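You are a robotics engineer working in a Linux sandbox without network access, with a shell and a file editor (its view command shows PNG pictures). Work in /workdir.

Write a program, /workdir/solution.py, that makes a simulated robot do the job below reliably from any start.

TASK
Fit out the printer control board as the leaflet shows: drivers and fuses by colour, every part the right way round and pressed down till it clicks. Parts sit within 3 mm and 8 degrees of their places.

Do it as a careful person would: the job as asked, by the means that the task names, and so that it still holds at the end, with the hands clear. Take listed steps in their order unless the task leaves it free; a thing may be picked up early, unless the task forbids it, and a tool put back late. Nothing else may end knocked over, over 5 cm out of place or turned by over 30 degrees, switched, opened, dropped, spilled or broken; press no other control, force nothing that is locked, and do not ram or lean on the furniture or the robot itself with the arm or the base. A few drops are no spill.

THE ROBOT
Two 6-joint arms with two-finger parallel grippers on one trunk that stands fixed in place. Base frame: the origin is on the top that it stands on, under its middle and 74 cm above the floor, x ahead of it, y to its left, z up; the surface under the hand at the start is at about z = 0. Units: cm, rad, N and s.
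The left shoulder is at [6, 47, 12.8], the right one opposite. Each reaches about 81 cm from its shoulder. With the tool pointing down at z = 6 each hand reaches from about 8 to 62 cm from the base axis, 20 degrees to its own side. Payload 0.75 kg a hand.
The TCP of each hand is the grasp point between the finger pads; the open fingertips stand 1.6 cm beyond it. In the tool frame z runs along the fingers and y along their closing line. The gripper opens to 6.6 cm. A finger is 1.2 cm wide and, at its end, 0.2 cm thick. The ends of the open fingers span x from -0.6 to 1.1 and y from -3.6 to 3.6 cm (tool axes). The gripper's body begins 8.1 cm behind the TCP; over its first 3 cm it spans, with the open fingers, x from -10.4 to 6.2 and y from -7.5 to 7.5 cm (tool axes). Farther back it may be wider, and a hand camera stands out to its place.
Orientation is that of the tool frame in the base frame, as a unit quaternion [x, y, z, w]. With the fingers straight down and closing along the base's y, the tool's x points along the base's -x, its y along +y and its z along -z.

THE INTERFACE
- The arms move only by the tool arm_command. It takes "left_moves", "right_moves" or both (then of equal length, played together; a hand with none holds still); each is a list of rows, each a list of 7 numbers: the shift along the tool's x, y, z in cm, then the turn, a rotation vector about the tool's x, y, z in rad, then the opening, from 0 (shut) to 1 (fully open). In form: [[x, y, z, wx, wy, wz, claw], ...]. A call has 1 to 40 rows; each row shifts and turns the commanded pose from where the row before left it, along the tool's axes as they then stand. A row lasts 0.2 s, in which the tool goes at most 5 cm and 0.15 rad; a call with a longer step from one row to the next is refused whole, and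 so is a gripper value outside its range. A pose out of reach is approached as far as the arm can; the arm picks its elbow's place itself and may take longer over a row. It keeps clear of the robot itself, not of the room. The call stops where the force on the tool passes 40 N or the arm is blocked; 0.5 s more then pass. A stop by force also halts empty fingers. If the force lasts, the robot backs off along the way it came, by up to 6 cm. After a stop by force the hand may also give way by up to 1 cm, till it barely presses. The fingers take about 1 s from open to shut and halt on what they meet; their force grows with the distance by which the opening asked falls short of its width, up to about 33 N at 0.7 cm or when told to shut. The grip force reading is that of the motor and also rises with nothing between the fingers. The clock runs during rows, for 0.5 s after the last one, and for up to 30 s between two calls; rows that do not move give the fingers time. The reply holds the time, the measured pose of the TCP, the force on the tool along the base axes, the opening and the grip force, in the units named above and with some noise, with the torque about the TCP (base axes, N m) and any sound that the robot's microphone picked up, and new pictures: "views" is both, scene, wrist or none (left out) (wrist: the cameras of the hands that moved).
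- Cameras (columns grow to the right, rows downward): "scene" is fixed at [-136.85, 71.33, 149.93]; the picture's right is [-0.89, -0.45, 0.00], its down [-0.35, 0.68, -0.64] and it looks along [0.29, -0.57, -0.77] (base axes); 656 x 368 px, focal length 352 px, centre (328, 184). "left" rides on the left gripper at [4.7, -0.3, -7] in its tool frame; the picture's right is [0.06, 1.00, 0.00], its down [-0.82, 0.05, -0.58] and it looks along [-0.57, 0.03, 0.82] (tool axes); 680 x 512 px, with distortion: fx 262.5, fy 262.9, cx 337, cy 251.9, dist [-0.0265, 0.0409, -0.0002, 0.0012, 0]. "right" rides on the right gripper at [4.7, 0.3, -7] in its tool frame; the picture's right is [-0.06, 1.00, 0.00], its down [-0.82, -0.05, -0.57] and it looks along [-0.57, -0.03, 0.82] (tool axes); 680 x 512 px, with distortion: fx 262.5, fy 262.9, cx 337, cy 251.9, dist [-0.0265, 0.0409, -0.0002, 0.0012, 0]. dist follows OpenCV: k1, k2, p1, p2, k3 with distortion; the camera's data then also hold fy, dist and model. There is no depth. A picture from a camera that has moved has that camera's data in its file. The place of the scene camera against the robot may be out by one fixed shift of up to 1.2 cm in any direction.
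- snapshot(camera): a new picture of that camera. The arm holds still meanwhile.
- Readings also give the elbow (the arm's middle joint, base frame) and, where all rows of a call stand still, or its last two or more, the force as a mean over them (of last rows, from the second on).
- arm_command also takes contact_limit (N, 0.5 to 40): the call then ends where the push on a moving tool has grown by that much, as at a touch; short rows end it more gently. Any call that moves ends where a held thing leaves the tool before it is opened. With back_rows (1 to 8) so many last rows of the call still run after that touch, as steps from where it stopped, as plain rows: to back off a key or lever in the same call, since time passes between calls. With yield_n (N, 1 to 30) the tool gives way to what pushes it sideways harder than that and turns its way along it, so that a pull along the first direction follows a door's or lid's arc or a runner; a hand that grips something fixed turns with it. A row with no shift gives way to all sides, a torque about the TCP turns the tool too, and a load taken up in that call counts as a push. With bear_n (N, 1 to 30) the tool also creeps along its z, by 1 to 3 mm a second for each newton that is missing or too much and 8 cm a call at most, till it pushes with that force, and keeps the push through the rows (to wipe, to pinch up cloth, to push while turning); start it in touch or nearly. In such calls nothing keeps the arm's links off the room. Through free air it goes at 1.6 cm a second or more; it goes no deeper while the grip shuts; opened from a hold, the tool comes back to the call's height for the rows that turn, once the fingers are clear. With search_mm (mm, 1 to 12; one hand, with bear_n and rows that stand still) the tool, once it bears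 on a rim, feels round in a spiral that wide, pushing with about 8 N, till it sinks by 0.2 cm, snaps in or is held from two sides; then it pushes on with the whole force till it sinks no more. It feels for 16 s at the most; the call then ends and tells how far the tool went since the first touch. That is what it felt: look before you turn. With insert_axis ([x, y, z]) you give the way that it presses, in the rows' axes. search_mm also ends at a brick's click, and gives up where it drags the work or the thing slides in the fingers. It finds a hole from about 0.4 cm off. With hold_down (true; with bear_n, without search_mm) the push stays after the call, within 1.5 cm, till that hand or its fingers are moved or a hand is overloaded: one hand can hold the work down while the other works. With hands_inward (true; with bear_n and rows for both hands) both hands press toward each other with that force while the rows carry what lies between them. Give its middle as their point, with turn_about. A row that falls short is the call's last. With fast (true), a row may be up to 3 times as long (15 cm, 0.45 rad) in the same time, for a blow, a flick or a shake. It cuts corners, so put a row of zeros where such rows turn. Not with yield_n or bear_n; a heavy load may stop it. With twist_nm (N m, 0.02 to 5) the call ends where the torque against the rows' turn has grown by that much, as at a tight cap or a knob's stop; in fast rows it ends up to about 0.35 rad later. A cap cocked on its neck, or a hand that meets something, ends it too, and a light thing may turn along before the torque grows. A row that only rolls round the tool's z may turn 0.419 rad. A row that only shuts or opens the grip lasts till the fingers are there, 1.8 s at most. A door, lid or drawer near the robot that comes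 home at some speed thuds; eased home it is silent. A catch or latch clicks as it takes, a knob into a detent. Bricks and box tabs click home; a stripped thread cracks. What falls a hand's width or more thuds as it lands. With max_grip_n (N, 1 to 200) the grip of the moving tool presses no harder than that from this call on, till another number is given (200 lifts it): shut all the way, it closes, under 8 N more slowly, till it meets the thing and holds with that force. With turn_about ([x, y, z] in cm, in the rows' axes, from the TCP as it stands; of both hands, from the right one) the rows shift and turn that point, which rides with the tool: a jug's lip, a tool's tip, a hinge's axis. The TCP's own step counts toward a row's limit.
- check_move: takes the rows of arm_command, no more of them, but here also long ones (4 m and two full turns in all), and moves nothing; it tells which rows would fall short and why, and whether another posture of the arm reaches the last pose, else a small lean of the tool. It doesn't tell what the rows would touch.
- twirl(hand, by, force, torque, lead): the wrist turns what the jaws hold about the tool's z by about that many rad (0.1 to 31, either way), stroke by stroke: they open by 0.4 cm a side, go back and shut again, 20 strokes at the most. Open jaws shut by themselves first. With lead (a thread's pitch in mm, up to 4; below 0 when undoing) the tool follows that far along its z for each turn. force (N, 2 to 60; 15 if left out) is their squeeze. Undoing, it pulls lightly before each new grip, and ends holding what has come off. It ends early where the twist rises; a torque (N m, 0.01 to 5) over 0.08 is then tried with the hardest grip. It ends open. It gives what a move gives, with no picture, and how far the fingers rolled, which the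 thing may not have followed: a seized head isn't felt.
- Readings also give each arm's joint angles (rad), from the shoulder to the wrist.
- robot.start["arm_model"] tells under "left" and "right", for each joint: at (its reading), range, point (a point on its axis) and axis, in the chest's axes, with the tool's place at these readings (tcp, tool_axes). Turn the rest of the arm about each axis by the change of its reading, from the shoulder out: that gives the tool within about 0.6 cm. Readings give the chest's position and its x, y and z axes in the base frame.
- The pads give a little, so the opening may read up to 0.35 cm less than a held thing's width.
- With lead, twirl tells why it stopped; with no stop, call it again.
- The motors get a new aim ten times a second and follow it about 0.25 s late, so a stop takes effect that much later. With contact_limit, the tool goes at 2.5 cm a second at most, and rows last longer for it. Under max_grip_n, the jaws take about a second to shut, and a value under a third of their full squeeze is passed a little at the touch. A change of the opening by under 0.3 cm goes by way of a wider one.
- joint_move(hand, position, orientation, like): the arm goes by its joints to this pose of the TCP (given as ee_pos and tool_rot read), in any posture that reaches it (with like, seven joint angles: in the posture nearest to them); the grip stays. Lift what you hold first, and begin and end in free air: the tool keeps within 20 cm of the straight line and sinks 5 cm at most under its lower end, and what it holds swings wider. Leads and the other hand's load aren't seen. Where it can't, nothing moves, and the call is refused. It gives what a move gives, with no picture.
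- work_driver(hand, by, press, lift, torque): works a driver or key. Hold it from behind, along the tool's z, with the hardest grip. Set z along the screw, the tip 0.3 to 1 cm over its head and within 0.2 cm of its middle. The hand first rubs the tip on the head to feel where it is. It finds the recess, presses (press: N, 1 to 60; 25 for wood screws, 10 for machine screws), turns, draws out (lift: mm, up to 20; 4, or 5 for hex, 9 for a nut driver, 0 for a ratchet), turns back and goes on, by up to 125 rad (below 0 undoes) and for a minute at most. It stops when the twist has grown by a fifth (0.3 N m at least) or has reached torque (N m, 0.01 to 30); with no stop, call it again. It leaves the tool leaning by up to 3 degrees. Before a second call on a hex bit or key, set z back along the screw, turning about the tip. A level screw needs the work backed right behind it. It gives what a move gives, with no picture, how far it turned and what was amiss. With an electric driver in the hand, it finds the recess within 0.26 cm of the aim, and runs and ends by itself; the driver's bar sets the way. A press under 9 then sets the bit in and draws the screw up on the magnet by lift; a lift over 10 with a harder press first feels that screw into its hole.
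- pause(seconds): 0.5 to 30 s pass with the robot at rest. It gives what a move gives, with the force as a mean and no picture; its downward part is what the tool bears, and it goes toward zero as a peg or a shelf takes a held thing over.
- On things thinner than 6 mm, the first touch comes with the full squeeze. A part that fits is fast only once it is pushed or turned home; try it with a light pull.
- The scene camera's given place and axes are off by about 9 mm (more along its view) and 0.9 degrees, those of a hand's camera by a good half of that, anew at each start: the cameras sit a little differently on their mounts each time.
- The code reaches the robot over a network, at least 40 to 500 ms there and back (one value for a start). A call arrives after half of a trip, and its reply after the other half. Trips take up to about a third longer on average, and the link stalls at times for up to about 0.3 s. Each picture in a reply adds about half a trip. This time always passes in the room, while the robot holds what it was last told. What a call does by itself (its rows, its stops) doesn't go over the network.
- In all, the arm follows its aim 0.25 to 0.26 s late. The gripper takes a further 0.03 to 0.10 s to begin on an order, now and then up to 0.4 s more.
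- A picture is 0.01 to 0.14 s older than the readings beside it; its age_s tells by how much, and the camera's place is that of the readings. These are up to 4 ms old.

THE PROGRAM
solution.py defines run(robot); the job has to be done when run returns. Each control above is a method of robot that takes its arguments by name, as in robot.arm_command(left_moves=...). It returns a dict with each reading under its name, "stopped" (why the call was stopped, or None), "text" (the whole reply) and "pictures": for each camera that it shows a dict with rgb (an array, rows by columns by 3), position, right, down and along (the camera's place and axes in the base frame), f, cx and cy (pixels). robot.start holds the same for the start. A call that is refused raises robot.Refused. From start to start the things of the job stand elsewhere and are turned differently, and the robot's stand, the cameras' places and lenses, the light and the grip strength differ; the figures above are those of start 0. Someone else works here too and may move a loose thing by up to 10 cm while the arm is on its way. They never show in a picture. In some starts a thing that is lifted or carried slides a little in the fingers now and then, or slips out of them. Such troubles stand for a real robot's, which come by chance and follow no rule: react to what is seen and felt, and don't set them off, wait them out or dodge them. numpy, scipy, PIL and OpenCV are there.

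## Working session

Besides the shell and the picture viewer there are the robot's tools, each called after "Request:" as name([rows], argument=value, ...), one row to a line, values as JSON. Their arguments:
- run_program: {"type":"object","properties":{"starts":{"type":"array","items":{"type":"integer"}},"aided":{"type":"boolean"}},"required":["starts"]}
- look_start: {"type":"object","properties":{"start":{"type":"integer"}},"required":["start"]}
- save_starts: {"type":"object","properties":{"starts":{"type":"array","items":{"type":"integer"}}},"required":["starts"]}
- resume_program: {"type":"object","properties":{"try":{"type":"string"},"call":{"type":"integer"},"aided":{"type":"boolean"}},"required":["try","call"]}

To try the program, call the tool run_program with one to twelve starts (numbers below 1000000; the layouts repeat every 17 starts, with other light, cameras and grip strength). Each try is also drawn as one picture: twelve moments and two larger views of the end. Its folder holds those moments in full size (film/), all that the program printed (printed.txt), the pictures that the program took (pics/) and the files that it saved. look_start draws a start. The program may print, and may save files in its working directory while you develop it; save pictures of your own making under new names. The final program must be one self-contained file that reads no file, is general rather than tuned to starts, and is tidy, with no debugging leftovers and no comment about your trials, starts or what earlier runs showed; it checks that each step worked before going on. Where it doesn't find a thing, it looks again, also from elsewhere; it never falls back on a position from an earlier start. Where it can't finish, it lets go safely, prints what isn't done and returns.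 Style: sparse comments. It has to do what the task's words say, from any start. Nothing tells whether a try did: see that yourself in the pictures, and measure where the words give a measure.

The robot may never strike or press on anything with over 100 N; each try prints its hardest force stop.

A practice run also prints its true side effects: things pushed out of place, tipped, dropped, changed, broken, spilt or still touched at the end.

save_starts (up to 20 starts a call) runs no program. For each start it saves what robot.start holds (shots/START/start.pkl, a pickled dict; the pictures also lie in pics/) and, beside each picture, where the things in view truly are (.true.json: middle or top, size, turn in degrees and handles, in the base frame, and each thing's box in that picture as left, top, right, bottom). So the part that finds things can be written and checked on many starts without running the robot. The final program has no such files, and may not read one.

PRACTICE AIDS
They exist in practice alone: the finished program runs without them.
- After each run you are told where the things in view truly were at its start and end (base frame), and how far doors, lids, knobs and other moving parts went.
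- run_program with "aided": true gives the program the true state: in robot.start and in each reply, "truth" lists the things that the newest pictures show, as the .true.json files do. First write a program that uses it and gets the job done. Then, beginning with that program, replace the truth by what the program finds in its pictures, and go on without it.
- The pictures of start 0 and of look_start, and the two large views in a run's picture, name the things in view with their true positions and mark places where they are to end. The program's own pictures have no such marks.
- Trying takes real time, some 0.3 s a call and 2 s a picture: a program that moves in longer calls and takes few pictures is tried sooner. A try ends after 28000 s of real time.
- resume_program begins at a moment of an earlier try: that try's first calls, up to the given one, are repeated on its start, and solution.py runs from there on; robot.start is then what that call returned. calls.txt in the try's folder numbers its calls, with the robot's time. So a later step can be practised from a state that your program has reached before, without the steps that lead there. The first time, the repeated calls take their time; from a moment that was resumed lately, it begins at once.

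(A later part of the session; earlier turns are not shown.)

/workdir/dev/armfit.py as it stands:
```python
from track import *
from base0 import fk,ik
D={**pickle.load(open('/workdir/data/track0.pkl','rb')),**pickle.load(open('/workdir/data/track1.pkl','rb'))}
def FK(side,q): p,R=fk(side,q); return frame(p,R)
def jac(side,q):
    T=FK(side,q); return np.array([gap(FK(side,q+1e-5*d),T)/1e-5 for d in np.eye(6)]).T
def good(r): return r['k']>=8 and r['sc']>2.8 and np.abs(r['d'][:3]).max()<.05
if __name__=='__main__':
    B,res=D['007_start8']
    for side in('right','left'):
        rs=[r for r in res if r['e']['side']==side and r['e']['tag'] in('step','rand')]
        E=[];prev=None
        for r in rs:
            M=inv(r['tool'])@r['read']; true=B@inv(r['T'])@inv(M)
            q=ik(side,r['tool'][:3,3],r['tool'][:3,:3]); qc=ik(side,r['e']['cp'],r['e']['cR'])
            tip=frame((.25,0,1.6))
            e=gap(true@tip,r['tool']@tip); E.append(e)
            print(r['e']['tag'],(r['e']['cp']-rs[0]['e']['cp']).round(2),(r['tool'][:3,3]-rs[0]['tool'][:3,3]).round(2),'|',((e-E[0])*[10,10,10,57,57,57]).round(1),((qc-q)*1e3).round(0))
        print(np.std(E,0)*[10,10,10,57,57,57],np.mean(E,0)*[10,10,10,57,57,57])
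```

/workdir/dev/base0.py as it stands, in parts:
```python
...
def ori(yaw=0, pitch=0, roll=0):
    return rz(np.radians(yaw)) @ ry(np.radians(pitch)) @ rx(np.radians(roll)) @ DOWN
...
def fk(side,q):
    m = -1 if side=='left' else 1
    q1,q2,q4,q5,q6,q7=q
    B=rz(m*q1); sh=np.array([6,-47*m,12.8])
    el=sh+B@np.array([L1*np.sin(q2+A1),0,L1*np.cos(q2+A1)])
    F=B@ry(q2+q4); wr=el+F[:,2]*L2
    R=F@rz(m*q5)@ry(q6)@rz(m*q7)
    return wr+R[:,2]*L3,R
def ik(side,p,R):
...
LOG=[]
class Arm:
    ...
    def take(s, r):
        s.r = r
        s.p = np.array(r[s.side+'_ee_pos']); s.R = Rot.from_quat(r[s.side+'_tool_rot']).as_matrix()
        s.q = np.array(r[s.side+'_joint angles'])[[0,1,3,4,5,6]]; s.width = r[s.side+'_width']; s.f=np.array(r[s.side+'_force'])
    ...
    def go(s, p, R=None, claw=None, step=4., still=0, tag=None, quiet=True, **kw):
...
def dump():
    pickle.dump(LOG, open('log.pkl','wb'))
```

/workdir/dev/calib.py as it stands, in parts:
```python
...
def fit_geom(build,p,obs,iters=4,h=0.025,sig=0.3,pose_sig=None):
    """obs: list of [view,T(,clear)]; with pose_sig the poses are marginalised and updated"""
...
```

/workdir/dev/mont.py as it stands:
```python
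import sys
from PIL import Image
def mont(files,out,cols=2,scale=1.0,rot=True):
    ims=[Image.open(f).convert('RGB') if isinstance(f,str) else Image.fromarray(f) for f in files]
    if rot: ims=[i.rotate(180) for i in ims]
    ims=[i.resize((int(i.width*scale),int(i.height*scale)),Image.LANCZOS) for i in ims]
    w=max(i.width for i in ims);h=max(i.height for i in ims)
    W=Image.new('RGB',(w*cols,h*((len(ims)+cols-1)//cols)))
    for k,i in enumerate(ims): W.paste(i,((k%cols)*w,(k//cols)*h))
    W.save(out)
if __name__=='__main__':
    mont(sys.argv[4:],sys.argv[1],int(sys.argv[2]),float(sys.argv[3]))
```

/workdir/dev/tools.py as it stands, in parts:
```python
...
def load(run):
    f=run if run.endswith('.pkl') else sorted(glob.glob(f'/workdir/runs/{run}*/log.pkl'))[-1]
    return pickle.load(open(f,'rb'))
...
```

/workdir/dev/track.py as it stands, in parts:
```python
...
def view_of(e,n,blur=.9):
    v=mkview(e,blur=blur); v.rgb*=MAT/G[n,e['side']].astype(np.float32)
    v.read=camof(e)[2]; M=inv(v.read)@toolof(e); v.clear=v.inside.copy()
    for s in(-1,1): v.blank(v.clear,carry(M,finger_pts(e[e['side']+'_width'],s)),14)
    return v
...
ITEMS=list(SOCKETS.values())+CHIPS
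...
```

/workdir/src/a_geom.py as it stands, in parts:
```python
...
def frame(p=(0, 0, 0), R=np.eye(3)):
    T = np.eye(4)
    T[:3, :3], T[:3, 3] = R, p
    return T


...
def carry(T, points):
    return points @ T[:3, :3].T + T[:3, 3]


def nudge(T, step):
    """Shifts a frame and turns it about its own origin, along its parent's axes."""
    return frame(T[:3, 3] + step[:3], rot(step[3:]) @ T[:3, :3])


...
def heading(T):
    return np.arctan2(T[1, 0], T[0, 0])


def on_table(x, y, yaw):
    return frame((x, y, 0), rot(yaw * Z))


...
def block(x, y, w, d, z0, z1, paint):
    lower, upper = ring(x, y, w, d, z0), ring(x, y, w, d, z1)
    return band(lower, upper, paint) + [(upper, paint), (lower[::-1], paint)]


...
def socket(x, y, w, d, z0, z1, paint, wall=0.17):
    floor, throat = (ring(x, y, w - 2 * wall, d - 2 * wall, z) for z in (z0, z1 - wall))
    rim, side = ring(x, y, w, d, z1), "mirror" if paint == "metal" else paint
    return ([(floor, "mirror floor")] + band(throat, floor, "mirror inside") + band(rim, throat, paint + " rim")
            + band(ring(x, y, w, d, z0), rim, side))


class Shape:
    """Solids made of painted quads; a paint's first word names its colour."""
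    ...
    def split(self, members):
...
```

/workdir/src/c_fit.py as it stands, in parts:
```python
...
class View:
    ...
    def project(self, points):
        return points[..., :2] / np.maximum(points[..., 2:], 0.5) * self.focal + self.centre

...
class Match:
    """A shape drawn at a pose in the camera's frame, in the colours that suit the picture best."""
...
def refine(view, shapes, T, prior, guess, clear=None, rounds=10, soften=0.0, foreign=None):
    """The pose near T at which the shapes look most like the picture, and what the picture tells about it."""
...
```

```bash
cd /workdir; cat > dev/ba1.py <<'E'
from armfit import *
out=[]
for name in sorted(D)[int(sys.argv[1])::2]:
    B,res=D[name]; L=load(f'/workdir/data/{name}.pkl'); n=name.split('start')[1]
    for r in res:
        if r['k']<6: continue
        v=view_of(L[r['i']],n); T=r['T']; obs=[]
        for j,s in enumerate(ITEMS):
            m=Match(v,s,T,v.clear)
            if m.seen<.85: continue
            P=np.diag([1,1,1e9,1e12,1e12,1e12.])
            T2,H=refine(v,[s],T,P,T,rounds=10); T2,H=refine(v,[s],T2,P,T,rounds=2)
            c=carry(T2,s.middle); obs.append((j,v.project(c),H[:2,:2]*(c[2]/262)**2,v.project(carry(T,s.middle))))
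        out.append(dict(r,name=name,obs=obs))
pickle.dump(out,open(f'/workdir/data/obs{sys.argv[1]}.pkl','wb'))
E
time (./py dev/ba1.py 0 & ./py dev/ba1.py 1; wait)
cat > dev/ba2.py <<'E'
from armfit import *
O=[o for k in(0,1) for o in pickle.load(open(f'/workdir/data/obs{k}.pkl','rb')) if len(o['obs'])>=6]
O=[o for o in O if not o['name'].startswith('007') or o['i']%8==0]
cams=sorted({(o['name'].split('start')[1],o['e']['side']) for o in O}); NI=len(ITEMS); NC=5
f0=np.array([262.5,262.9]);c0=np.array([337,251.9])
mid=np.array([s.middle for s in ITEMS])
def res(o,T,off,k):
    j=[a[0] for a in o['obs']]; c=carry(T,mid[j]+off[j]); x=c[:,:2]/c[:,2:]
    x=x*(1+k[3]*(x**2).sum(1,keepdims=True))
    return (x*f0*(1+k[0])*[1,1+k[4]]+c0+k[1:3]*262-np.array([a[1] for a in o['obs']])).ravel()
for sig in(1e-6,.02):
  off=np.zeros((NI,3)); K=np.zeros((len(cams),NC)); Ts=[o['T'] for o in O]
  for it in range(6):
    n=3*NI+NC*len(cams); pr=np.r_[np.full(3*NI,1/.03**2),np.full(NC*len(cams),1/sig**2)]
    H=np.diag(pr); g=-pr*np.r_[off.ravel(),K.ravel()]; back=[];R=[]
    for o,T in zip(O,Ts):
        c=cams.index((o['name'].split('start')[1],o['e']['side'])); r=res(o,T,off,K[c]); R.append(r)
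        Jp=np.array([(res(o,nudge(T,1e-5*d),off,K[c])-r)/1e-5 for d in np.eye(6)]).T
        J=np.zeros((len(r),n))
        for a in range(3):
            d=(res(o,T,off+1e-5*np.eye(3)[a],K[c])-r)/1e-5
            for m,ob in enumerate(o['obs']): J[2*m:2*m+2,3*ob[0]+a]=d[2*m:2*m+2]
        for a in range(NC): J[:,3*NI+NC*c+a]=(res(o,T,off,K[c]+1e-6*np.eye(NC)[a])-r)/1e-6
        w=1/(.3**2+r**2*.5)
        C=np.linalg.inv(Jp.T*w@Jp); Bm=J.T*w@Jp; gp=-Jp.T*w@r
        H+=J.T*w@J-Bm@C@Bm.T; g+=-J.T*w@r-Bm@C@gp; back.append((C,Bm,gp))
    d=np.linalg.solve(H,g); off+=d[:3*NI].reshape(-1,3); K+=d[3*NI:].reshape(-1,NC)
    Ts=[nudge(T,C@(gp-Bm.T@d)) for T,(C,Bm,gp) in zip(Ts,back)]
  R=np.abs(np.concatenate(R)); print('sig',sig,len(O),'res px',np.percentile(R,[50,75,90,99]))
for k,o in zip(list(SOCKETS)+list('abc'),off): print(k,o)
sd=np.sqrt(np.diag(np.linalg.inv(H)))[3*NI:].reshape(-1,NC)
print('K mean',K.mean(0)*100,'std',K.std(0)*100,'sd',sd.mean(0)*100)
for c,k in list(zip(cams,K))[:10]: print(c,k*100)
pickle.dump((O,Ts,cams,K,off),open('/workdir/data/ba2.pkl','wb'))
E
./py dev/ba2.py
```

```text
  File "/workdir/dev/ba1.py", line 11
    P=np.diag([1,1,1e9,1e12,1e12,1e12.])
  File "/workdir/dev/ba1.py", line 11
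                                      ^
SyntaxError: invalid syntax
    P=np.diag([1,1,1e9,1e12,1e12,1e12.])
                                      ^
SyntaxError: invalid syntax

real	0m0.021s
user	0m0.037s
sys	0m0.004s
Traceback (most recent call last):
  File "/workdir/dev/ba2.py", line 2, in <module>
    O=[o for k in(0,1) for o in pickle.load(open(f'/workdir/data/obs{k}.pkl','rb')) if len(o['obs'])>=6]
                                            ~~~~^^^^^^^^^^^^^^^^^^^^^^^^^^^^^^^^^^
FileNotFoundError: [Errno 2] No such file or directory: '/workdir/data/obs0.pkl'
```

```bash
cd /workdir; sed -i 's/1e12\.\]/1e12]/' dev/ba1.py; time (./py dev/ba1.py 0 & ./py dev/ba1.py 1; wait); ./py dev/ba2.py
```

```text
sig 1e-06 267 res px [0.112 0.235 0.504 2.016]
sig 0.02 267 res px [0.108 0.225 0.477 1.957]
purple driver [-0.001  0.012 -0.02 ]
red driver [ 0.004  0.006 -0.007]
yellow driver [0.01  0.003 0.007]
pink driver [ 0.005 -0.     0.011]
brown fuse [-0.004 -0.    -0.018]
red fuse [0.001 0.    0.003]
blue fuse [-0.004 -0.01   0.013]
radio [ 0.002 -0.002  0.012]
wide plug [-0.011  0.013 -0.012]
narrow plug [-0.005  0.006  0.018]
relay [-0.005 -0.015  0.001]
stick [ 0.004 -0.041  0.073]
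card [0.002 0.044 0.004]
a [ 0.001 -0.002 -0.069]
b [ 0.023 -0.003 -0.015]
c [-0.021 -0.01  -0.002]
K mean [-0.004 -0.093  0.045  0.002 -0.069] std [0.751 0.277 0.737 0.29  0.543] sd [1.083 0.283 1.263 0.283 0.645]
('0', 'left') [-0.075 -0.316 -0.662  0.459  0.287]
('0', 'right') [-0.533 -0.09  -1.477  0.266  0.328]
('1', 'left') [-0.267  0.275 -0.27  -0.564  0.78 ]
('1', 'right') [ 1.322  0.364  0.003  0.566 -0.009]
('10', 'left') [-0.786 -0.297  0.766 -0.058 -0.97 ]
('10', 'right') [ 0.602 -0.08   0.751 -0.114 -0.364]
('11', 'left') [-0.649 -0.315  0.503  0.426 -0.72 ]
('11', 'right') [ 0.787 -0.216  0.937  0.233 -0.21 ]
('12', 'left') [-1.69  -0.138  0.245 -0.514 -0.42 ]
('12', 'right') [-0.414  0.033 -0.236 -0.21   0.085]
real	0m19.142s
user	0m27.687s
sys	0m0.116s
```

```bash
cd /workdir; sed -i 's/for sig in(1e-6,.02):/for sig in(1e-6,):/' dev/ba2.py; ./py dev/ba2.py >/dev/null; cat > dev/cal_board2.py <<'E'
from armfit import *
O,Ts,cams,K,off=pickle.load(open('/workdir/data/ba2.pkl','rb'))
sel=[(o,T) for o,T in zip(O,Ts) if o['e']['cp'][2]<9 and len(o['obs'])>=7 and '15' not in o['name']][::2][:50]
views=[];cur=None
for o,T in sel:
    if cur!=o['name']: cur=o['name'];L=load(f'/workdir/data/{cur}.pkl')
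    views.append([view_of(L[o['i']],cur.split('start')[1]),T])
print(len(views))
items={}
for k,s in SOCKETS.items():
    c=s.solids[-1][5][1].split()[0]
    if 'driver' in k: items[k]=(lambda p,c=c:Shape([socket(p[0]-p[7],p[1],p[2],p[3],p[6],p[4],'white',p[5]),socket(p[0]+p[7],p[1],p[2],p[3],p[6],p[4],c,p[5])]),[*s.middle[:2],.48,2.28,2.0,.125,PCB,.635])
    else: items[k]=(lambda p,c=c:Shape([socket(p[0],p[1],p[2],p[3],p[6],p[4],c,p[5])]),[*s.middle[:2],*s.size[:2],s.hi[2],.18,PCB])
items['mcu']=(lambda p:Shape([block(p[0],p[1],p[2],p[2],PCB,p[3],'black')]),[-1,-.3,1.6,1.52])
for n,x in dict(c1=-4.4,c2=3.45).items():
    items[n]=(lambda p:Shape([block(p[0]+s,p[1],p[2],p[3],PCB,p[4],'black') for s in(-p[5],p[5])]),[x,-.85,.62,.69,1.6,.5])
for k in list(items)[int(sys.argv[1])::2]:
    p,sd=fit_geom(items[k][0],items[k][1],views,iters=6); print(k,p,sd.max().round(3))
E
time (./py dev/cal_board2.py 0 & ./py dev/cal_board2.py 1; wait)
```

```text
50
red driver [-4.2    3.411  0.48   2.261  1.993  0.144  1.405  0.636] 0.002
pink driver [2.404 3.399 0.478 2.253 2.012 0.127 1.442 0.635] 0.002
red fuse [ 3.099 -3.801  0.611  1.944  2.064  0.161  1.415] 0.002
radio [7.203 3.596 1.414 0.858 2.013 0.181 1.433] 0.002
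narrow plug [-2.8   -3.997  1.767  1.168  2.218  0.179  1.281] 0.002
stick [-7.618 -0.254  1.705  0.879  2.466  0.158  1.358] 0.005
mcu [-1.003 -0.297  1.601  1.472] 0.002
c2 [ 3.432 -0.854  0.63   0.681  1.59   0.501] 0.002
50
purple driver [-7.507  3.419  0.479  2.258  1.979  0.133  1.409  0.636] 0.004
yellow driver [-0.892  3.405  0.472  2.251  2.009  0.13   1.431  0.635] 0.002
brown fuse [ 0.599 -3.806  0.603  1.935  2.052  0.165  1.387] 0.002
blue fuse [ 5.592 -3.811  0.615  1.952  2.075  0.169  1.425] 0.003
wide plug [-7.207 -4.001  3.303  1.188  2.219  0.191  1.154] 0.004
relay [ 8.394 -3.619  1.302  1.802  2.129  0.194  1.349] 0.003
card [7.    0.024 2.897 0.632 2.605 0.161 1.685] 0.004
c1 [-4.375 -0.845  0.629  0.692  1.593  0.501] 0.002
real	0m30.285s
user	0m59.045s
sys	0m0.684s
```

```bash
cd /workdir; cat > dev/armfit2.py <<'E'
from armfit import *
O,Ts,cams,K,off=pickle.load(open('/workdir/data/ba2.pkl','rb'))
mid=np.array([s.middle for s in ITEMS])+off
tip=frame((.25,0,1.6))
for o,T in zip(O,Ts):
    side=o['e']['side']; o['q']=ik(side,o['tool'][:3,3],o['tool'][:3,:3]); o['M']=inv(o['tool'])@o['read']; o['T']=T
    j=[a[0] for a in o['obs']]; pr=lambda T:(lambda c:(c[:,:2]/c[:,2:]*262).ravel())(carry(T,mid[j]))
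    J=np.array([(pr(nudge(T,1e-5*d))-pr(T))/1e-5 for d in np.eye(6)]).T; o['C']=np.linalg.inv(J.T@J/.25**2)
def grav(q):
    a=np.sin(q[1]+.196)*30.6; b=np.sin(q[1]+q[2])*30
    c=np.sin(q[1]+q[2])*np.cos(q[4])+np.cos(q[1]+q[2])*np.sin(q[4])*np.cos(q[3])
    return a/30,b/30,c
def cam(o,p):
    q=o['q']+p[:6]; a,b,c=grav(o['q'])
    q[1]+=p[12]*(a*.6+b*.4); q[2]+=p[13]*b
    return frame(p[14:17],rot([p[17],p[18],0]))@FK(o['e']['side'],q)@o['M']@frame(p[6:9],rot(p[9:12]))
def run(sig,verbose=False):
    P=[];R=[]
    for n in sorted({c[0] for c in cams},key=int):
        os_=[o for o in O if o['name'].split('start')[1]==n]; B0=D[os_[0]['name']][0]
        def rs(x,raw=False):
            B=on_table(*x[:3]); out=[]
            for o in os_:
                p=(x[3:22] if o['e']['side']=='left' else x[22:])*sig
                C=cam(o,p); e=gap(o['T'],inv(C)@B)
                if raw: out.append(gap(B@inv(o['T'])@inv(o['M'])@tip,C@inv(o['M'])@tip))
                else: out.append(np.linalg.solve(np.linalg.cholesky(o['C']+np.diag([.07,.07,.07,.003,.003,.003])**2),e))
            return np.array(out) if raw else np.r_[np.concatenate(out),x[3:]]
        x=least_squares(rs,np.r_[B0[:2,3],heading(B0),np.zeros(38)],loss='soft_l1',f_scale=2,max_nfev=12).x
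        P+=[x[3:22]*sig,x[22:]*sig]; R.append(rs(x,True))
        if verbose and int(n)<6: print(n,x[:3]*[1,1,57.3],'\n',(P[-2]*sc).round(1),'\n',(P[-1]*sc).round(1))
    R=np.abs(np.vstack(R))*[10,10,10,57,57,57]; print('med',np.median(R,0).round(2),'p90',np.percentile(R,90,axis=0).round(2))
    P=np.array(P)*sc; print(' mean',P.mean(0).round(1),'\n std ',P.std(0).round(1))
sc=np.r_[[57.3]*6,[10]*3,[57.3]*5,[10]*3,57.3,57.3]
s=np.r_[[.04]*6,[.4]*3,[.01]*3,.02,.02,[.3]*3,.01,.01]
if sys.argv[1]=='0':
    run(s*np.r_[[1]*12,[0]*7]); run(s*np.r_[[1]*14,[0]*5],True)
else: run(s)
E
./py dev/armfit2.py 0 > /tmp/o0 & ./py dev/armfit2.py 1 >/tmp/o1; wait; cat /tmp/o0 /tmp/o1
```

```text
med [1.37 1.35 1.02 0.32 0.49 0.12] p90 [6.64 5.72 3.91 1.38 3.   0.6 ]
 mean [ 0.1  0.2 -0.1 -0.1 -0.3 -0.3 -0.4 -0.1  0.  -0.1  0.  -0.   0.   0.   0.   0.   0.   0.   0. ] 
 std  [0.8 0.5 0.4 1.8 1.  1.7 1.5 1.7 2.1 0.2 0.2 0.1 0.  0.  0.  0.  0.  0.  0. ]
0 [ 28.887  -8.216 -87.493] 
 [ 0.3  0.5 -0.1  0.1 -0.5  0.1 -0.1 -0.2  0.3 -0.  -0.  -0.   0.1 -0.   0.   0.  -0.  -0.   0. ] 
 [ 0.5  0.3 -0.5 -0.9 -0.6  0.7  0.4 -0.1 -0.  -0.  -0.   0.   0.  -0.2  0.   0.   0.   0.   0. ]
1 [ 23.223  -3.59  -90.777] 
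 [ 0.1 -0.1 -0.   0.5  1.   0.2 -1.5  0.9 -0.1  0.   0.1  0.1 -0.1 -0.  -0.   0.  -0.   0.   0. ] 
 [ 0.7 -0.4 -0.1 -1.8  1.8 -1.1  0.   2.5 -0.9 -0.  -0.1 -0.1 -0.1 -0.1  0.   0.   0.   0.   0. ]
2 [ 24.248  -2.993 -90.076] 
 [-0.2  0.3  0.2 -0.2  0.   0.1 -0.1 -0.2 -0.   0.   0.   0.   0.1  0.1 -0.   0.   0.   0.   0. ] 
 [-0.5  0.1 -0.5 -0.  -0.5  0.3 -0.   0.2  0.3 -0.  -0.   0.   0.  -0.1  0.   0.   0.   0.   0. ]
3 [ 24.331  -8.47  -90.655] 
 [-0.1 -0.1 -0.3  0.6 -1.5 -0.   0.5 -1.6 -0.6  0.  -0.  -0.   0.  -0.1  0.   0.  -0.  -0.   0. ] 
 [ 0.6  0.6 -0.9 -1.9 -0.7  0.2  1.9  0.6  0.4 -0.1  0.  -0.   0.1 -0.2  0.   0.   0.   0.   0. ]
4 [ 28.77   -3.618 -90.224] 
 [ 0.7 -0.5 -0.2 -0.2 -1.1  1.4  1.2  0.9 -3.6 -0.2 -0.1 -0.2  0.   0.2  0.   0.  -0.   0.   0. ] 
 [-0.2  0.  -0.   0.   0.6 -0.8 -1.6  1.7 -4.3 -0.   0.2  0.1  0.1 -0.2  0.   0.   0.   0.   0. ]
5 [ 29.129  -3.751 -90.232] 
 [-1.5 -0.6 -0.1  1.5  2.   1.6  0.5  0.2 -1.2  0.1  0.1 -0.1 -0.1 -0.   0.   0.  -0.   0.  -0. ] 
 [ 0.3 -0.9  0.3  0.3 -0.9  0.7  0.5 -1.3 -1.4 -0.1 -0.   0.  -0.1  0.   0.   0.   0.   0.   0. ]
med [1.31 1.51 1.02 0.36 0.53 0.13] p90 [7.03 5.74 4.25 1.4  2.69 0.62]
 mean [ 0.1  0.2 -0.2 -0.1 -0.3 -0.3 -0.3  0.   0.  -0.   0.  -0.   0.1  0.1  0.   0.   0.   0.   0. ] 
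 std  [0.9 0.5 0.5 1.9 1.  1.7 1.6 1.7 1.8 0.2 0.2 0.1 0.1 0.2 0.  0.  0.  0.  0. ]
med [1.35 1.51 0.91 0.33 0.54 0.12] p90 [6.84 6.33 3.92 1.37 2.82 0.63]
 mean [ 0.1  0.2 -0.2 -0.2 -0.2 -0.3 -0.4 -0.   0.  -0.1  0.  -0.   0.1  0.   0.  -0.  -0.1 -0.   0. ] 
 std  [0.8 0.5 0.4 1.9 0.9 1.6 1.6 1.7 2.  0.2 0.2 0.1 0.2 0.3 0.2 0.4 0.7 0.1 0.2]
```

```bash
cd /workdir; python - <<'E'
s=open('dev/armfit2.py').read()
s=s.replace("""        x=least_squares(rs,np.r_[B0[:2,3],heading(B0),np.zeros(38)],loss='soft_l1',f_scale=2,max_nfev=12).x
""","""        x=np.r_[B0[:2,3],heading(B0),np.zeros(38)]
        for it in range(3):
            r=rs(x); J=np.array([(rs(x+1e-5*d)-r)/1e-5 for d in np.eye(41)]).T; w=np.ones(len(r))
            for k in range(8):
                d=-np.linalg.solve(J.T*w@J,J.T*w@r); e=((r+J@d)[:-38].reshape(-1,6)**2).sum(1); w[:-38]=np.repeat(1/(1+e/30),6)
            x=x+d
        if verbose: print(n,e.round().astype(int))
""").replace("int(n)<6","int(n)<3")
open('dev/armfit2.py','w').write(s)
E
./py dev/armfit2.py 0 > /tmp/o0 & ./py dev/armfit2.py 1 >/tmp/o1; wait; cat /tmp/o0 /tmp/o1
```

```text
med [0.41 0.35 0.44 0.17 0.21 0.07] p90 [1.76 1.48 3.46 0.68 1.16 0.26]
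 mean [ 0.1  0.3 -0.3 -0.4 -0.2 -0.2 -0.4 -0.1  0.4 -0.1  0.1  0.   0.   0.   0.   0.   0.   0.   0. ] 
 std  [1.  0.4 0.6 2.4 1.4 2.2 3.1 3.1 4.3 0.4 0.4 0.3 0.  0.  0.  0.  0.  0.  0. ]
0 [ 5  1 62 15  2  1  2  0  8  1  2  2  2]
0 [ 29.012  -8.479 -89.68 ] 
 [ 0.3  1.  -2.3 -0.3  1.1 -1.9  1.3 -2.6  1.7 -0.5 -0.8 -0.4  1.  -0.3  0.   0.   0.   0.   0. ] 
 [ 0.6  0.6 -0.5 -1.6 -1.2  3.2  1.   0.  -2.6  0.3 -0.1  0.1 -0.2  0.2  0.   0.   0.   0.   0. ]
1 [  1   1   1   3   2   1   0   2 835   1   3   2   3]
1 [ 23.222  -3.643 -89.937] 
 [-0.  -0.2  0.   0.8  0.9  0.9 -3.4  2.3 -2.1  0.1  0.5  0.4  0.4 -0.1  0.   0.   0.   0.   0. ] 
 [ 0.7  0.4 -0.7 -1.9  1.8 -1.8  0.   6.  -6.1 -0.2 -0.3 -0.3  0.1  0.2  0.   0.   0.   0.   0. ]
2 [  2   2   1   1  45 254  82 123 251   2   5   6  20]
2 [ 23.716  -3.226 -90.664] 
 [ 0.4 -0.6  1.  -1.1 -1.1  0.4 -4.1 -5.1 -2.1  0.5  0.4  0.3  0.5 -0.   0.   0.   0.   0.   0. ] 
 [ 0.9  1.2 -1.  -0.3 -1.5  2.3 -6.6  3.   5.5 -0.7  0.2  0.4  0.2  0.4  0.   0.   0.   0.   0. ]
3 [  4   1 456   5   1   1   0   1   1   1   3   0   0]
4 [7 4 1 1 1 2 1 1 1 1 4 3 1 1]
5 [  6   6   0   0   3   2   3 182   0   1   8   2  31   3]
6 [  1   1   0   1   4   2   1   2   2   1   1 624   3   0   2   0]
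7 [  3   3 204   3   1 250   2 113   7   6   2   7  26   2   5]
8 [14  5  2  5  8  3  5  4 17  5  7  2  1  3  3  3  2  2  2  2  3  2  2  2  1  8  2  7]
9 [  7   1 431   0   1 253   1 256   2   3   4   5   3  12]
10 [ 4  0  2  1  0  1  2  2  1  1 10  1  6]
11 [  5   5   4  31  27 578  28   4  33  20  25   2  13  11]
12 [ 36   3 445   7  25  10  97   4   7  27  15  15   4   7]
13 [  1   1   1   1   4 119   0   3   1   2   6   6   2   6]
14 [ 5  5 12  3  2  4  2  7  8  7  1  7]
15 [  2   5   1   3   3   4   2 236   3   3   3   3   4  14  37  78   2]
16 [ 4  1  0  2  1  2  1  2 28  1  9  2  3  4]
17 [  1   3   2 351   1   2   2   1   3   1   2   1   1   2   1   1]
med [0.41 0.34 0.43 0.17 0.2  0.08] p90 [1.64 1.46 3.59 0.68 1.24 0.26]
 mean [ 0.1  0.3 -0.4 -0.4 -0.2 -0.2 -0.4 -0.1  0.3 -0.1  0.1  0.   0.1  0.1  0.   0.   0.   0.   0. ] 
 std  [1.  0.6 0.6 2.4 1.4 2.2 3.2 3.1 4.1 0.4 0.4 0.3 0.3 0.4 0.  0.  0.  0.  0. ]
med [0.31 0.32 0.41 0.16 0.19 0.07] p90 [1.7  1.4  3.34 0.66 1.19 0.26]
 mean [ 0.1  0.1 -0.4 -0.5 -0.1 -0.2 -0.5  0.2 -0.1 -0.1  0.1  0.   0.2  0.1 -0.   0.  -0.3 -0.   0.1] 
 std  [0.9 0.5 0.6 2.3 1.4 2.3 3.2 3.1 3.9 0.4 0.4 0.3 0.3 0.3 0.2 1.6 0.9 0.2 0.3]
```

```bash
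cd /workdir; python - <<'E'
s=open('dev/armfit2.py').read()
s=s.replace("        if verbose: print(n,e.round().astype(int))","""        if verbose:
            for o,ee,r in zip(os_,e,rs(x,True)):
                if ee>60:
                    qc=ik(o['e']['side'],o['e']['cp'],o['e']['cR'])
                    print(n,o['i'],len(o['obs']),(r*[10,10,10,57,57,57]).round(1),(np.linalg.solve(jac(o['e']['side'],o['q']),r)*1e3).round(),((qc-o['q'])*1e3).round())""").replace("int(n)<3","int(n)<0")
open('dev/armfit2.py','w').write(s)
E
./py dev/armfit2.py 0 | sed 's/  */ /g'
```

```text
med [0.41 0.35 0.44 0.17 0.21 0.07] p90 [1.76 1.48 3.46 0.68 1.16 0.26]
 mean [ 0.1 0.3 -0.3 -0.4 -0.2 -0.2 -0.4 -0.1 0.4 -0.1 0.1 0. 0. 0. 0. 0. 0. 0. 0. ] 
 std [1. 0.4 0.6 2.4 1.4 2.2 3.1 3.1 4.3 0.4 0.4 0.3 0. 0. 0. 0. 0. 0. 0. ]
0 8 14 [-0.5 0. -0.3 -0.6 -1.5 0.3] [ 8. -16. 30. -20. -35. 16.] [ 0. 5. -3. 7. -1. -6.]
1 22 10 [ 5.3 0.7 -6.5 0.7 7.4 0.3] [ -55. 51. -57. 94. 51. -101.] [ 3. 16. -17. -0. 11. -3.]
2 19 8 [ 1. 0.4 -5.6 0.9 3.4 0. ] [-29. 20. -11. 71. 9. -60.] [ -2. 10. -10. 3. 4. -5.]
2 20 8 [ 0.1 -0.1 2.2 1. -1.9 0.2] [ 9. -22. 30. -23. -38. 14.] [ 2. 10. -10. 4. 6. -10.]
2 21 9 [ 1.4 -1.6 -0.1 0.2 1.8 -0.7] [-15. 0. -4. 58. 27. -39.] [ 3. -14. 7. 3. -7. 4.]
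2 22 8 [ 1.6 -0.3 -4. 0.6 4.6 0.6] [-31. 24. -23. 58. 23. -67.] [ 4. 11. -9. 1. 10. -2.]
3 8 10 [ 1.3 0.7 -5.8 -0.5 4.4 0.3] [-31. 24. -23. 80. 25. -44.] [ -1. 8. -8. 9. 1. -10.]
5 20 11 [ 1.2 0.8 -0. -1.5 2.2 0.2] [-11. 30. -50. 24. 62. -23.] [ 2. 6. -5. 6. 1. -10.]
6 4 7 [ 5. -16.5 -56.5 -5.5 -9. -2.7] [ 59. -7. 199. -130. -324. 30.] [ -7. -19. 13. 6. -11. -5.]
7 9 9 [ 0.1 1. -4. 0.3 2.8 0.6] [-17. 20. -22. 45. 28. -17.] [ 2. -27. 11. 11. -6. -8.]
7 22 8 [-0.9 2.1 -8.2 2.2 2.4 -0.5] [-21. 10. 17. 66. -37. -43.] [ -6. -19. 10. 10. -4. -12.]
7 24 8 [-1.6 1.3 0.3 -0.6 -1.9 0.4] [ 19. -2. 2. -153. -26. 139.] [ 4. -13. 4. -2. -5. 5.]
9 9 7 [-0. -0. -5.9 -0.1 5. 0.3] [-31. 34. -40. 86. 44. -46.] [ 3. -29. 14. 5. -12. -7.]
9 22 9 [ 0.6 1. -4.9 -0.2 3.3 -0.1] [-22. 29. -29. 56. 33. -44.] [ -6. -19. 5. 10. -1. -11.]
9 24 7 [ 0.8 1.3 -0.4 -0.2 -2.9 -0.1] [ 23. 1. 9. -142. -57. 128.] [ 4. -16. 7. -2. -3. 10.]
11 22 9 [-0.4 0.9 -6. 1. 5.1 -0.3] [-37. 29. -23. 99. 28. -74.] [ -2. -19. 12. 8. -6. -9.]
12 9 8 [-0.4 1.5 -6.5 -1.5 4.4 0.8] [-31. 8. 10. 85. -7. -39.] [ 1. -28. 15. 13. -12. -12.]
12 23 7 [ 0.7 -3.1 4.5 0.7 -2.6 -0.9] [ 10. -33. 40. -38. -39. 40.] [ 1. 8. -7. -1. 0. -8.]
13 22 9 [ 1. 0.4 -3.4 1.3 2.1 0. ] [-21. 8. 2. 51. -8. -44.] [ -2. -20. 10. 2. -6. -10.]
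15 23 9 [ 0.4 0.3 -0.6 -2.6 1.4 -0.1] [ -0. 35. -57. -0. 74. 1.] [ 2. 7. -7. -2. 4. -9.]
15 15 11 [ 4.9 -3.5 -6.5 1.3 2.6 -0.5] [-33. 11. 4. 50. -3. -24.] [ 1. 4. -1. -6. -5. 4.]
17 10 7 [ 0.2 -1.2 1. 3.2 2.3 -0.1] [ -5. 66. -126. 15. 128. -9.] [ 2. 5. -3. 1. -4. -8.]
med [0.41 0.34 0.43 0.17 0.2 0.08] p90 [1.64 1.46 3.59 0.68 1.24 0.26]
 mean [ 0.1 0.3 -0.4 -0.4 -0.2 -0.2 -0.4 -0.1 0.3 -0.1 0.1 0. 0.1 0.1 0. 0. 0. 0. 0. ] 
 std [1. 0.6 0.6 2.4 1.4 2.2 3.2 3.1 4.1 0.4 0.4 0.3 0.3 0.4 0. 0. 0. 0. 0. ]
```

```bash
cd /workdir; cat dev/base0.py > solution.py; cat >> solution.py <<'E'
def path(A,qs,tag,**x):
    rows=[]
    for q in qs: rows+=A.rows(*fk(A.side,q))
    r=A.robot.arm_command(**{A.side+'_moves':rows}); A.take(r)
    if r['stopped']: print(r['stopped'])
    LOG.append(dict(tag=tag,side=A.side,qc=qs[-1],q=ik(A.side,A.p,A.R),qr=A.q,p=A.p,f=A.f,t=r['time_s'],**x))
def run(robot):
    L,R = Arm(robot,'left'),Arm(robot,'right')
    band=np.array([4.5,15,10,3,6,6])*1e-3
    L.go([30,30,22],ori(0,0)); R.go([30,-32,22],ori(0,0))
    for A,s in((R,-1),(L,1)):
        rng=np.random.default_rng(s+1)
        for k in range(24):
            p=np.array([rng.uniform(20,34),s*rng.uniform(-3,28),13]); Rr=ori(-s*rng.uniform(0,90),rng.uniform(-20,5))
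            if A.go(p,Rr) is None: continue
            q=ik(A.side,p,Rr); mode=k%6
            amp={0:[1.5]*8,1:[2.5]*8,2:np.linspace(3,1,8),3:np.linspace(3,1,16)}.get(mode)
            if amp is not None: seq=[a*(-1)**i for i,a in enumerate(amp)]
            elif mode==4: seq=[a*(-1)**i for i,a in enumerate(np.linspace(1.6,.6,8)) for _ in (0,1)]
            else: seq=[0]*16
            path(A,[q+band*a for a in seq]+[q,q],'dither',mode=mode)
            path(A,[q]*10,'wait',mode=mode)
            d=np.array([1,1,-1,1,1,1])*(band*2+.01)
            path(A,[q+d*a for a in(.25,.5,.75,1)],'plus')
            path(A,[q+d*a for a in(.5,0,-.25,-.5)],'minus')
        A.go([30,s*31,22],ori(0,0))
    dump()
E
```

```text
(no output)
```

Request:
run_program(starts=[0,4])

```text
start 0: the simulator could not run this start; take another

start 4: the simulator could not run this start; take another
```

Request:
run_program(starts=[1,5])

```text
start 1: the program ran to its end; ended at 544 s after 244 calls; force stops 0; side effects: none; picture: runs/009_start1/film.png
truly, at the start (base frame, cm): purple motor driver middle [30.5, 22.0, 1.2], turned -93.0 degrees; red motor driver middle [39.2, 16.2, 0.8], turned 68.0 degrees; yellow motor driver middle [38.0, 24.1, 1.2], turned 48.0 degrees; red fuse middle [22.4, -36.9, 0.3], turned -45.0 degrees; wide terminal plug middle [41.8, -19.2, 1.2], turned -138.0 degrees; narrow terminal plug middle [32.9, -31.0, 0.7], turned -144.0 degrees; relay middle [33.3, -10.2, 0.8], turned 42.0 degrees; radio module middle [29.5, -34.3, 0.8], turned -141.0 degrees; memory stick middle [25.0, 17.1, 2.9], turned -93.0 degrees; heat sink middle [39.1, 4.2, 0.8], turned -123.0 degrees; driver holder middle [30.8, 19.6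, 0.9], turned -93.0 degrees; retaining cap middle [33.2, 30.5, 0.8], turned -90.0 degrees; leaflet middle [55.6, 3.4, 13.3], turned -92.0 degrees; idler gear middle [26.4, 32.5, 0.8], turned -90.0 degrees; spur gear middle [33.7, 37.5, 0.6], turned -90.0 degrees; fuse holder middle [26.8, -22.9, 0.7], turned -83.0 degrees
truly, at the end (base frame, cm): purple motor driver middle [30.5, 22.0, 1.2], turned -93.0 degrees; red motor driver middle [39.2, 16.2, 0.8], turned 68.0 degrees; yellow motor driver middle [38.0, 24.1, 1.2], turned 48.0 degrees; red fuse middle [22.4, -36.9, 0.3], turned -45.0 degrees; wide terminal plug middle [41.8, -19.2, 1.2], turned -138.0 degrees; narrow terminal plug middle [32.9, -31.0, 0.7], turned -144.0 degrees; relay middle [33.3, -10.2, 0.8], turned 42.0 degrees; radio module middle [29.5, -34.3, 0.8], turned -141.0 degrees; heat sink middle [39.1, 4.2, 0.8], turned -123.0 degrees; retaining cap middle [33.2, 30.5, 0.8], turned -90.0 degrees; idler gear middle [26.4, 32.5, 0.8], turned -90.0 degrees; spur gear middle [33.7, 37.5, 0.6], turned -90.0 degrees; small gear middle [25.7, 39.5, 0.8], turned -90.0 degrees; fuse holder middle [26.8, -22.9, 0.7], turned -83.0 degrees; driver holder middle [30.8, 19.6, 0.9], turned -93.0 degrees; large gear middle [19.2, 38.0, 0.8], turned -90.0 degrees

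start 5: the program ran to its end; ended at 538 s after 244 calls; force stops 0; side effects: none; picture: runs/009_start5/film.png
truly, at the start (base frame, cm): purple motor driver middle [26.0, 18.3, 1.2], turned -49.0 degrees; yellow motor driver middle [43.7, 16.7, 0.6], turned -1.0 degrees; pink motor driver middle [30.3, 9.8, 0.6], turned 19.0 degrees; blue fuse middle [26.7, -9.6, 1.7], turned 115.0 degrees; wide terminal plug middle [45.9, -22.6, 1.2], turned -45.0 degrees; narrow terminal plug middle [26.7, -38.3, 1.2], turned -48.0 degrees; relay middle [22.7, -6.1, 2.1], turned 167.0 degrees; radio module middle [28.7, 0.6, 1.5], turned -30.0 degrees; memory card middle [19.3, 20.0, 2.2], turned -86.0 degrees; heat sink middle [45.6, -7.4, 0.8], turned -71.0 degrees; heat sink middle [42.0, 2.2, 0.8], turned -11.0 degrees; heat sink middle [38.6, -6.4, 0.8], turned -19.0 degrees; driver holder middle [25.1, 17.8, 0.9], turned -86.0 degrees; fuse holder middle [31.7, -23.3, 0.7], turned -90.0 degrees; drive yoke middle [24.7, 29.8, 1.2], turned -90.0 degrees; retaining cap middle [38.2, 30.5, 0.8], turned -90.0 degrees
truly, at the end (base frame, cm): purple motor driver middle [26.0, 18.3, 1.2], turned -49.0 degrees; red motor driver middle [46.4, 1.1, 0.6], turned 74.0 degrees; yellow motor driver middle [43.7, 16.7, 0.6], turned -1.0 degrees; pink motor driver middle [30.3, 9.8, 0.6], turned 19.0 degrees; blue fuse middle [26.7, -9.6, 1.7], turned 115.0 degrees; wide terminal plug middle [45.9, -22.6, 1.2], turned -45.0 degrees; narrow terminal plug middle [26.7, -38.3, 1.2], turned -48.0 degrees; relay middle [22.7, -6.1, 2.1], turned 167.0 degrees; radio module middle [28.7, 0.6, 1.5], turned -30.0 degrees; memory card middle [19.3, 20.0,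 2.2], turned -86.0 degrees; heat sink middle [42.0, 2.2, 0.8], turned -11.0 degrees; heat sink middle [38.6, -6.4, 0.8], turned -19.0 degrees; idler gear middle [31.4, 32.5, 0.8], turned -90.0 degrees; drive yoke middle [24.7, 29.8, 1.2], turned -90.0 degrees; retaining cap middle [38.2, 30.5, 0.8], turned -90.0 degrees; small gear middle [30.7, 39.5, 0.8], turned -90.0 degrees
```

```bash
cd /workdir; cat > /tmp/a.py <<'E'
from tools import *
for run in('009_start1','009_start5'):
    L=load(run); pickle.dump(L,open(f'data/{run}.pkl','wb'))
    for side in('right','left'):
        g=lambda t:np.array([e['qc']-e['q'] for e in L if e['tag']==t and e['side']==side])*1e3
        md=np.array([e['mode'] for e in L if e['tag']=='dither' and e['side']==side])
        d,w,p,m=g('dither'),g('wait'),g('plus'),g('minus'); c=(p+m)/2; h=(p-m)/2
        print(run,side,'centre',c.mean(0).round(1),c.std(0).round(1),'half',h.mean(0).round(1),h.std(0).round(1))
        if side=='right':
          for k in range(6): print('  mode',k,'d-c',(d-c)[md==k].mean(0).round(1),(d-c)[md==k].std(0).round(1),'creep',np.abs(w-d)[md==k].mean(0).round(1))
Q=np.array([e['qc'] for e in L if e['tag']=='dither' and e['side']==side]); F=np.array([e['f'] for e in L if e['tag']=='dither' and e['side']==side])
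for i in np.argsort(Q[:,1]): print(Q[i].round(2),c[i].round(1),h[i].round(1),md[i],F[i])
E
./py /tmp/a.py | sed 's/  */ /g'
```

```text
009_start1 right centre [ 2.2 4.8 -7.1 -0.1 2.5 2.7] [3.9 4.1 3.3 5.6 2.9 5.4] half [ 1.7 12.4 -9. 3.9 5.2 1.5] [1.5 3.2 1.9 1.9 2.3 2.5]
 mode 0 d-c [ 2. 5.5 -0.8 -0.8 0.6 3.4] [3.9 3.8 2.3 1.8 2. 5.4] creep [0.5 0.6 0.9 0.9 0.9 0.9]
 mode 1 d-c [-1.3 12.3 0.8 1.9 4.7 -4.8] [3.2 5.1 5.9 3.8 3.8 4.8] creep [1. 0.8 1.8 1.8 1.5 1.4]
 mode 2 d-c [-0. 2.5 1.8 -0.9 -0.3 2. ] [4. 4.5 3.9 1.3 1. 4.7] creep [0.1 0.1 1. 0.1 0.9 0.6]
 mode 3 d-c [-2. 0.6 -0.6 1.3 3.2 -4.5] [4.9 1.1 2.4 1.8 1.2 5.1] creep [0.5 0.9 1. 0.9 1.3 1.3]
 mode 4 d-c [ 3.4 1. 0.5 -0. 1.1 2. ] [3.7 3.6 4.9 2.3 1.8 3.2] creep [0.4 0.7 0.7 0.6 0.7 0.6]
 mode 5 d-c [-0.7 3.6 -5.8 -0.6 7. -2.6] [ 5.1 17.4 13.7 2.8 8.5 3.3] creep [0.4 0.9 1.4 0.8 1.3 0.6]
009_start1 left centre [ 0.4 -0.1 -6.2 5.7 -0.3 -4.2] [1.9 4.1 3.4 3.2 3.3 2.6] half [ 2.4 11.8 -7.2 3. 4.6 2.2] [1.2 2.2 1.9 1.5 1.7 2.6]
009_start5 right centre [ 2.4 0.8 -4.4 0.8 2. 3.7] [2.8 3.9 3.2 4.4 2.6 4.6] half [ 2.1 11.5 -9.6 3.2 5.3 2.4] [1.1 2.5 1.8 1.3 1.6 2. ]
 mode 0 d-c [ 0.5 4.7 -0.2 1.8 1.1 -0.7] [3. 5.4 3.3 0.2 4.2 4.4] creep [0.2 0.6 0.7 0.5 1.1 0.8]
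 mode 1 d-c [3.4 8.5 6.2 1. 2.4 3.7] [1.3 3.5 5. 2.6 1.2 2.3] creep [0.8 1. 1.9 0.6 1.3 1.6]
 mode 2 d-c [ 1. 1.3 -1.3 2.6 0.1 -1.4] [2.3 2. 2.4 2.4 2.1 6.1] creep [0.7 0.3 0.3 1.2 0.4 1.7]
 mode 3 d-c [-1.1 -1.8 2.4 1.9 -0.4 1. ] [1.6 2.2 2.9 0.7 1.9 2.4] creep [0.5 1. 1.3 1.1 1.7 0.9]
 mode 4 d-c [-0.7 1.3 -2.3 1.4 0.8 -1.8] [1.5 0.9 1.2 1.7 1.8 3.9] creep [0.6 0.3 1.3 1. 1. 0.9]
 mode 5 d-c [ 0.1 7.2 -6. 1.3 6.3 -1. ] [ 3.1 11.1 7.2 1. 2.8 3.3] creep [0.3 0.6 1.1 0.5 0.8 1.1]
009_start5 left centre [ 0.7 -0.2 -4.8 1.5 -1.5 -2.2] [2. 4.4 2.5 3.5 2.8 3.3] half [ 2.3 12.3 -7.5 1.9 4.7 2.5] [1.1 2.4 1.8 1.7 1.6 2.1]
[ 1.13 -0.26 2.19 -0.14 1.13 1.03] [ 1.6 8. -3.2 1.6 -6. 0.5] [ 0.3 8.7 -7.9 4.5 6.6 -2.4] 4 [ 0.8 -2. -0.7]
[ 0.86 -0.22 2.15 -0.01 1.17 0.12] [-2.7 7.8 -8.5 1.1 -0.2 -9.5] [ 0.6 7.2 -4.8 3.1 3.6 0.7] 0 [ 0.3 1.9 -0.7]
[ 1.06 -0.16 2.11 -0.06 0.91 0.2 ] [-2.4 3.7 -4.4 3.2 -2.5 -7.6] [ 2.8 8.7 -8. 0.6 6.2 2. ] 2 [-1.8 1.4 -1.5]
[ 0.91 -0.15 2.09 -0.09 0.94 0.31] [ 0.5 7.9 -8.4 -0.8 -2.1 -0.4] [ 2.7 11.5 -7.4 -0.9 4.2 4.3] 2 [ 1.9 -2.7 0.1]
[ 0.76 -0.13 2.06 0.05 1.04 -0.27] [ 3.8 5. -8. -5.3 1.1 0.3] [ 2. 12.1 -8. 3.6 2.5 1.7] 2 [ 2.1 -3.2 -1.4]
[ 1. -0.11 2.07 -0.26 0.95 0.83] [-1.6 -0.6 -1. 3.2 -3. -2.4] [ 3.5 13.2 -9.3 1.2 5.8 3.4] 1 [-2.1 4.1 -0.2]
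[ 0.98 -0.01 1.91 -0.02 1.17 0.33] [ 0.1 1.8 -6.5 0.7 4.1 -0.9] [ 1.9 9.7 -6. -0.8 2. 1.3] 3 [-3.1 5.6 -2.2]
[ 0.84 0.02 1.9 -0.07 0.96 0.26] [ 2. 1.7 -5.9 -3.3 1. 2.2] [ 0.6 8.7 -3.9 3.7 2.5 1.1] 4 [ 0.4 -1.9 -1. ]
[ 0.95 0.03 1.88 0.07 1.09 -0.44] [ 0.2 2.5 -7.8 -1. 2. -5. ] [ 4.7 11.8 -8.2 -0.9 6.1 4.8] 3 [-1.6 0.8 0.6]
[0.73 0.1 1.79 0.01 1.34 0.12] [ 3.4 0.8 -7.5 -3.2 -0.5 0.6] [ 2.9 10.6 -5.7 0.7 5.1 4. ] 1 [-0.9 0.5 3.5]
[ 0.92 0.11 1.77 0.01 1.13 -0.06] [ 4.7 -2.1 -1.2 -2.6 -3.6 1.8] [ 1.6 12.7 -7.9 3.1 5.2 1.2] 0 [ 4.5 -6.7 2.5]
[0.97 0.13 1.74 0.01 1.33 0.18] [ 2.3 1.9 -4.3 -0.9 -5.2 2.3] [ 4.2 14. -8.4 -0.2 5.4 4.6] 5 [-5.5 7.1 -1.9]
[ 0.83 0.13 1.75 0.07 1.15 -0.49] [ 2.1 -1.3 -6.6 -2.4 -0.6 0.3] [ 1.8 13.4 -8.5 3.1 4.5 1.3] 4 [ 2.6 -3.9 -3.6]
[ 1.14 0.14 1.76 0.05 0.94 -0.16] [-2.3 -4.6 -3.2 9.1 1.5 -6.2] [ 3.3 12.2 -7.3 -0. 5.1 8.4] 0 [ 1.7 -3.6 -0.1]
[ 1.06 0.14 1.72 0. 1.27 -0.34] [-1.1 -2.9 -0.9 2.9 -3.9 -0.5] [ 3.4 12.6 -8.1 2.8 2.6 2.7] 5 [-4.4 7. -2.2]
[ 1.06 0.22 1.64 -0.07 1.04 0.26] [ 0.7 0. -8.6 1.5 1.3 -1.7] [ 1.7 12.1 -5.9 4.8 2.9 1.1] 5 [-4.4 7.7 -0.2]
[ 1.25 0.24 1.62 -0.11 1. 0.35] [ 0.7 -2.7 -3.1 3.7 -3.3 -4.2] [ 2.8 14.1 -10.3 3.2 5.8 4.5] 3 [-0.4 1.4 -1.4]
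[ 1.23 0.28 1.52 0. 1.33 -0.23] [-0.3 -1.5 -5.9 5.4 -1.4 -6.6] [ 2.7 13.2 -6.2 2.5 2.5 2.3] 2 [-0.5 0.3 -4.1]
[1.23 0.28 1.52 0.01 1.34 1.21] [-0.2 -3.6 -4. 4.1 0.1 -1.9] [ 2.5 15.2 -10.7 2.3 6.8 1.9] 3 [ 1.4 -6.3 0.9]
[ 1.24 0.44 1.29 0.05 1.27 -0.31] [ 2.2 -5. -4.2 4.8 -3.4 -2.8] [ 2.6 14. -6.1 0.9 5.2 0.1] 4 [-2.7 7. -2.5]
[ 1.27 0.46 1.26 -0.03 1.28 0.18] [ 0.9 -5.5 -2.2 5.9 -3.5 -4.9] [ 2. 13.9 -6.6 0.3 6.4 3.6] 0 [-1.6 4. -1.5]
[ 1.25 0.48 1.23 -0.12 1.28 0.66] [ 2.4 -6.2 -1.7 0.1 -7. -0.6] [ 0.6 14.1 -4.5 3.7 2.3 1. ] 5 [-3.3 10.5 -2. ]
[ 1. 0.48 1.22 0.01 1.34 -0.09] [ 1.8 -4. -3.9 2.7 -2.8 1.5] [ 2.7 15.8 -9.9 2.3 5.7 1.7] 1 [ 0.8 -1.3 1.5]
[1.24 0.51 1.16 0.03 1.49 0.92] [-2. -6.7 -5.3 5.8 2. -6.1] [ 2.3 16.8 -10.3 2.3 7.4 4.6] 1 [ 0.7 -2.3 3.8]
```

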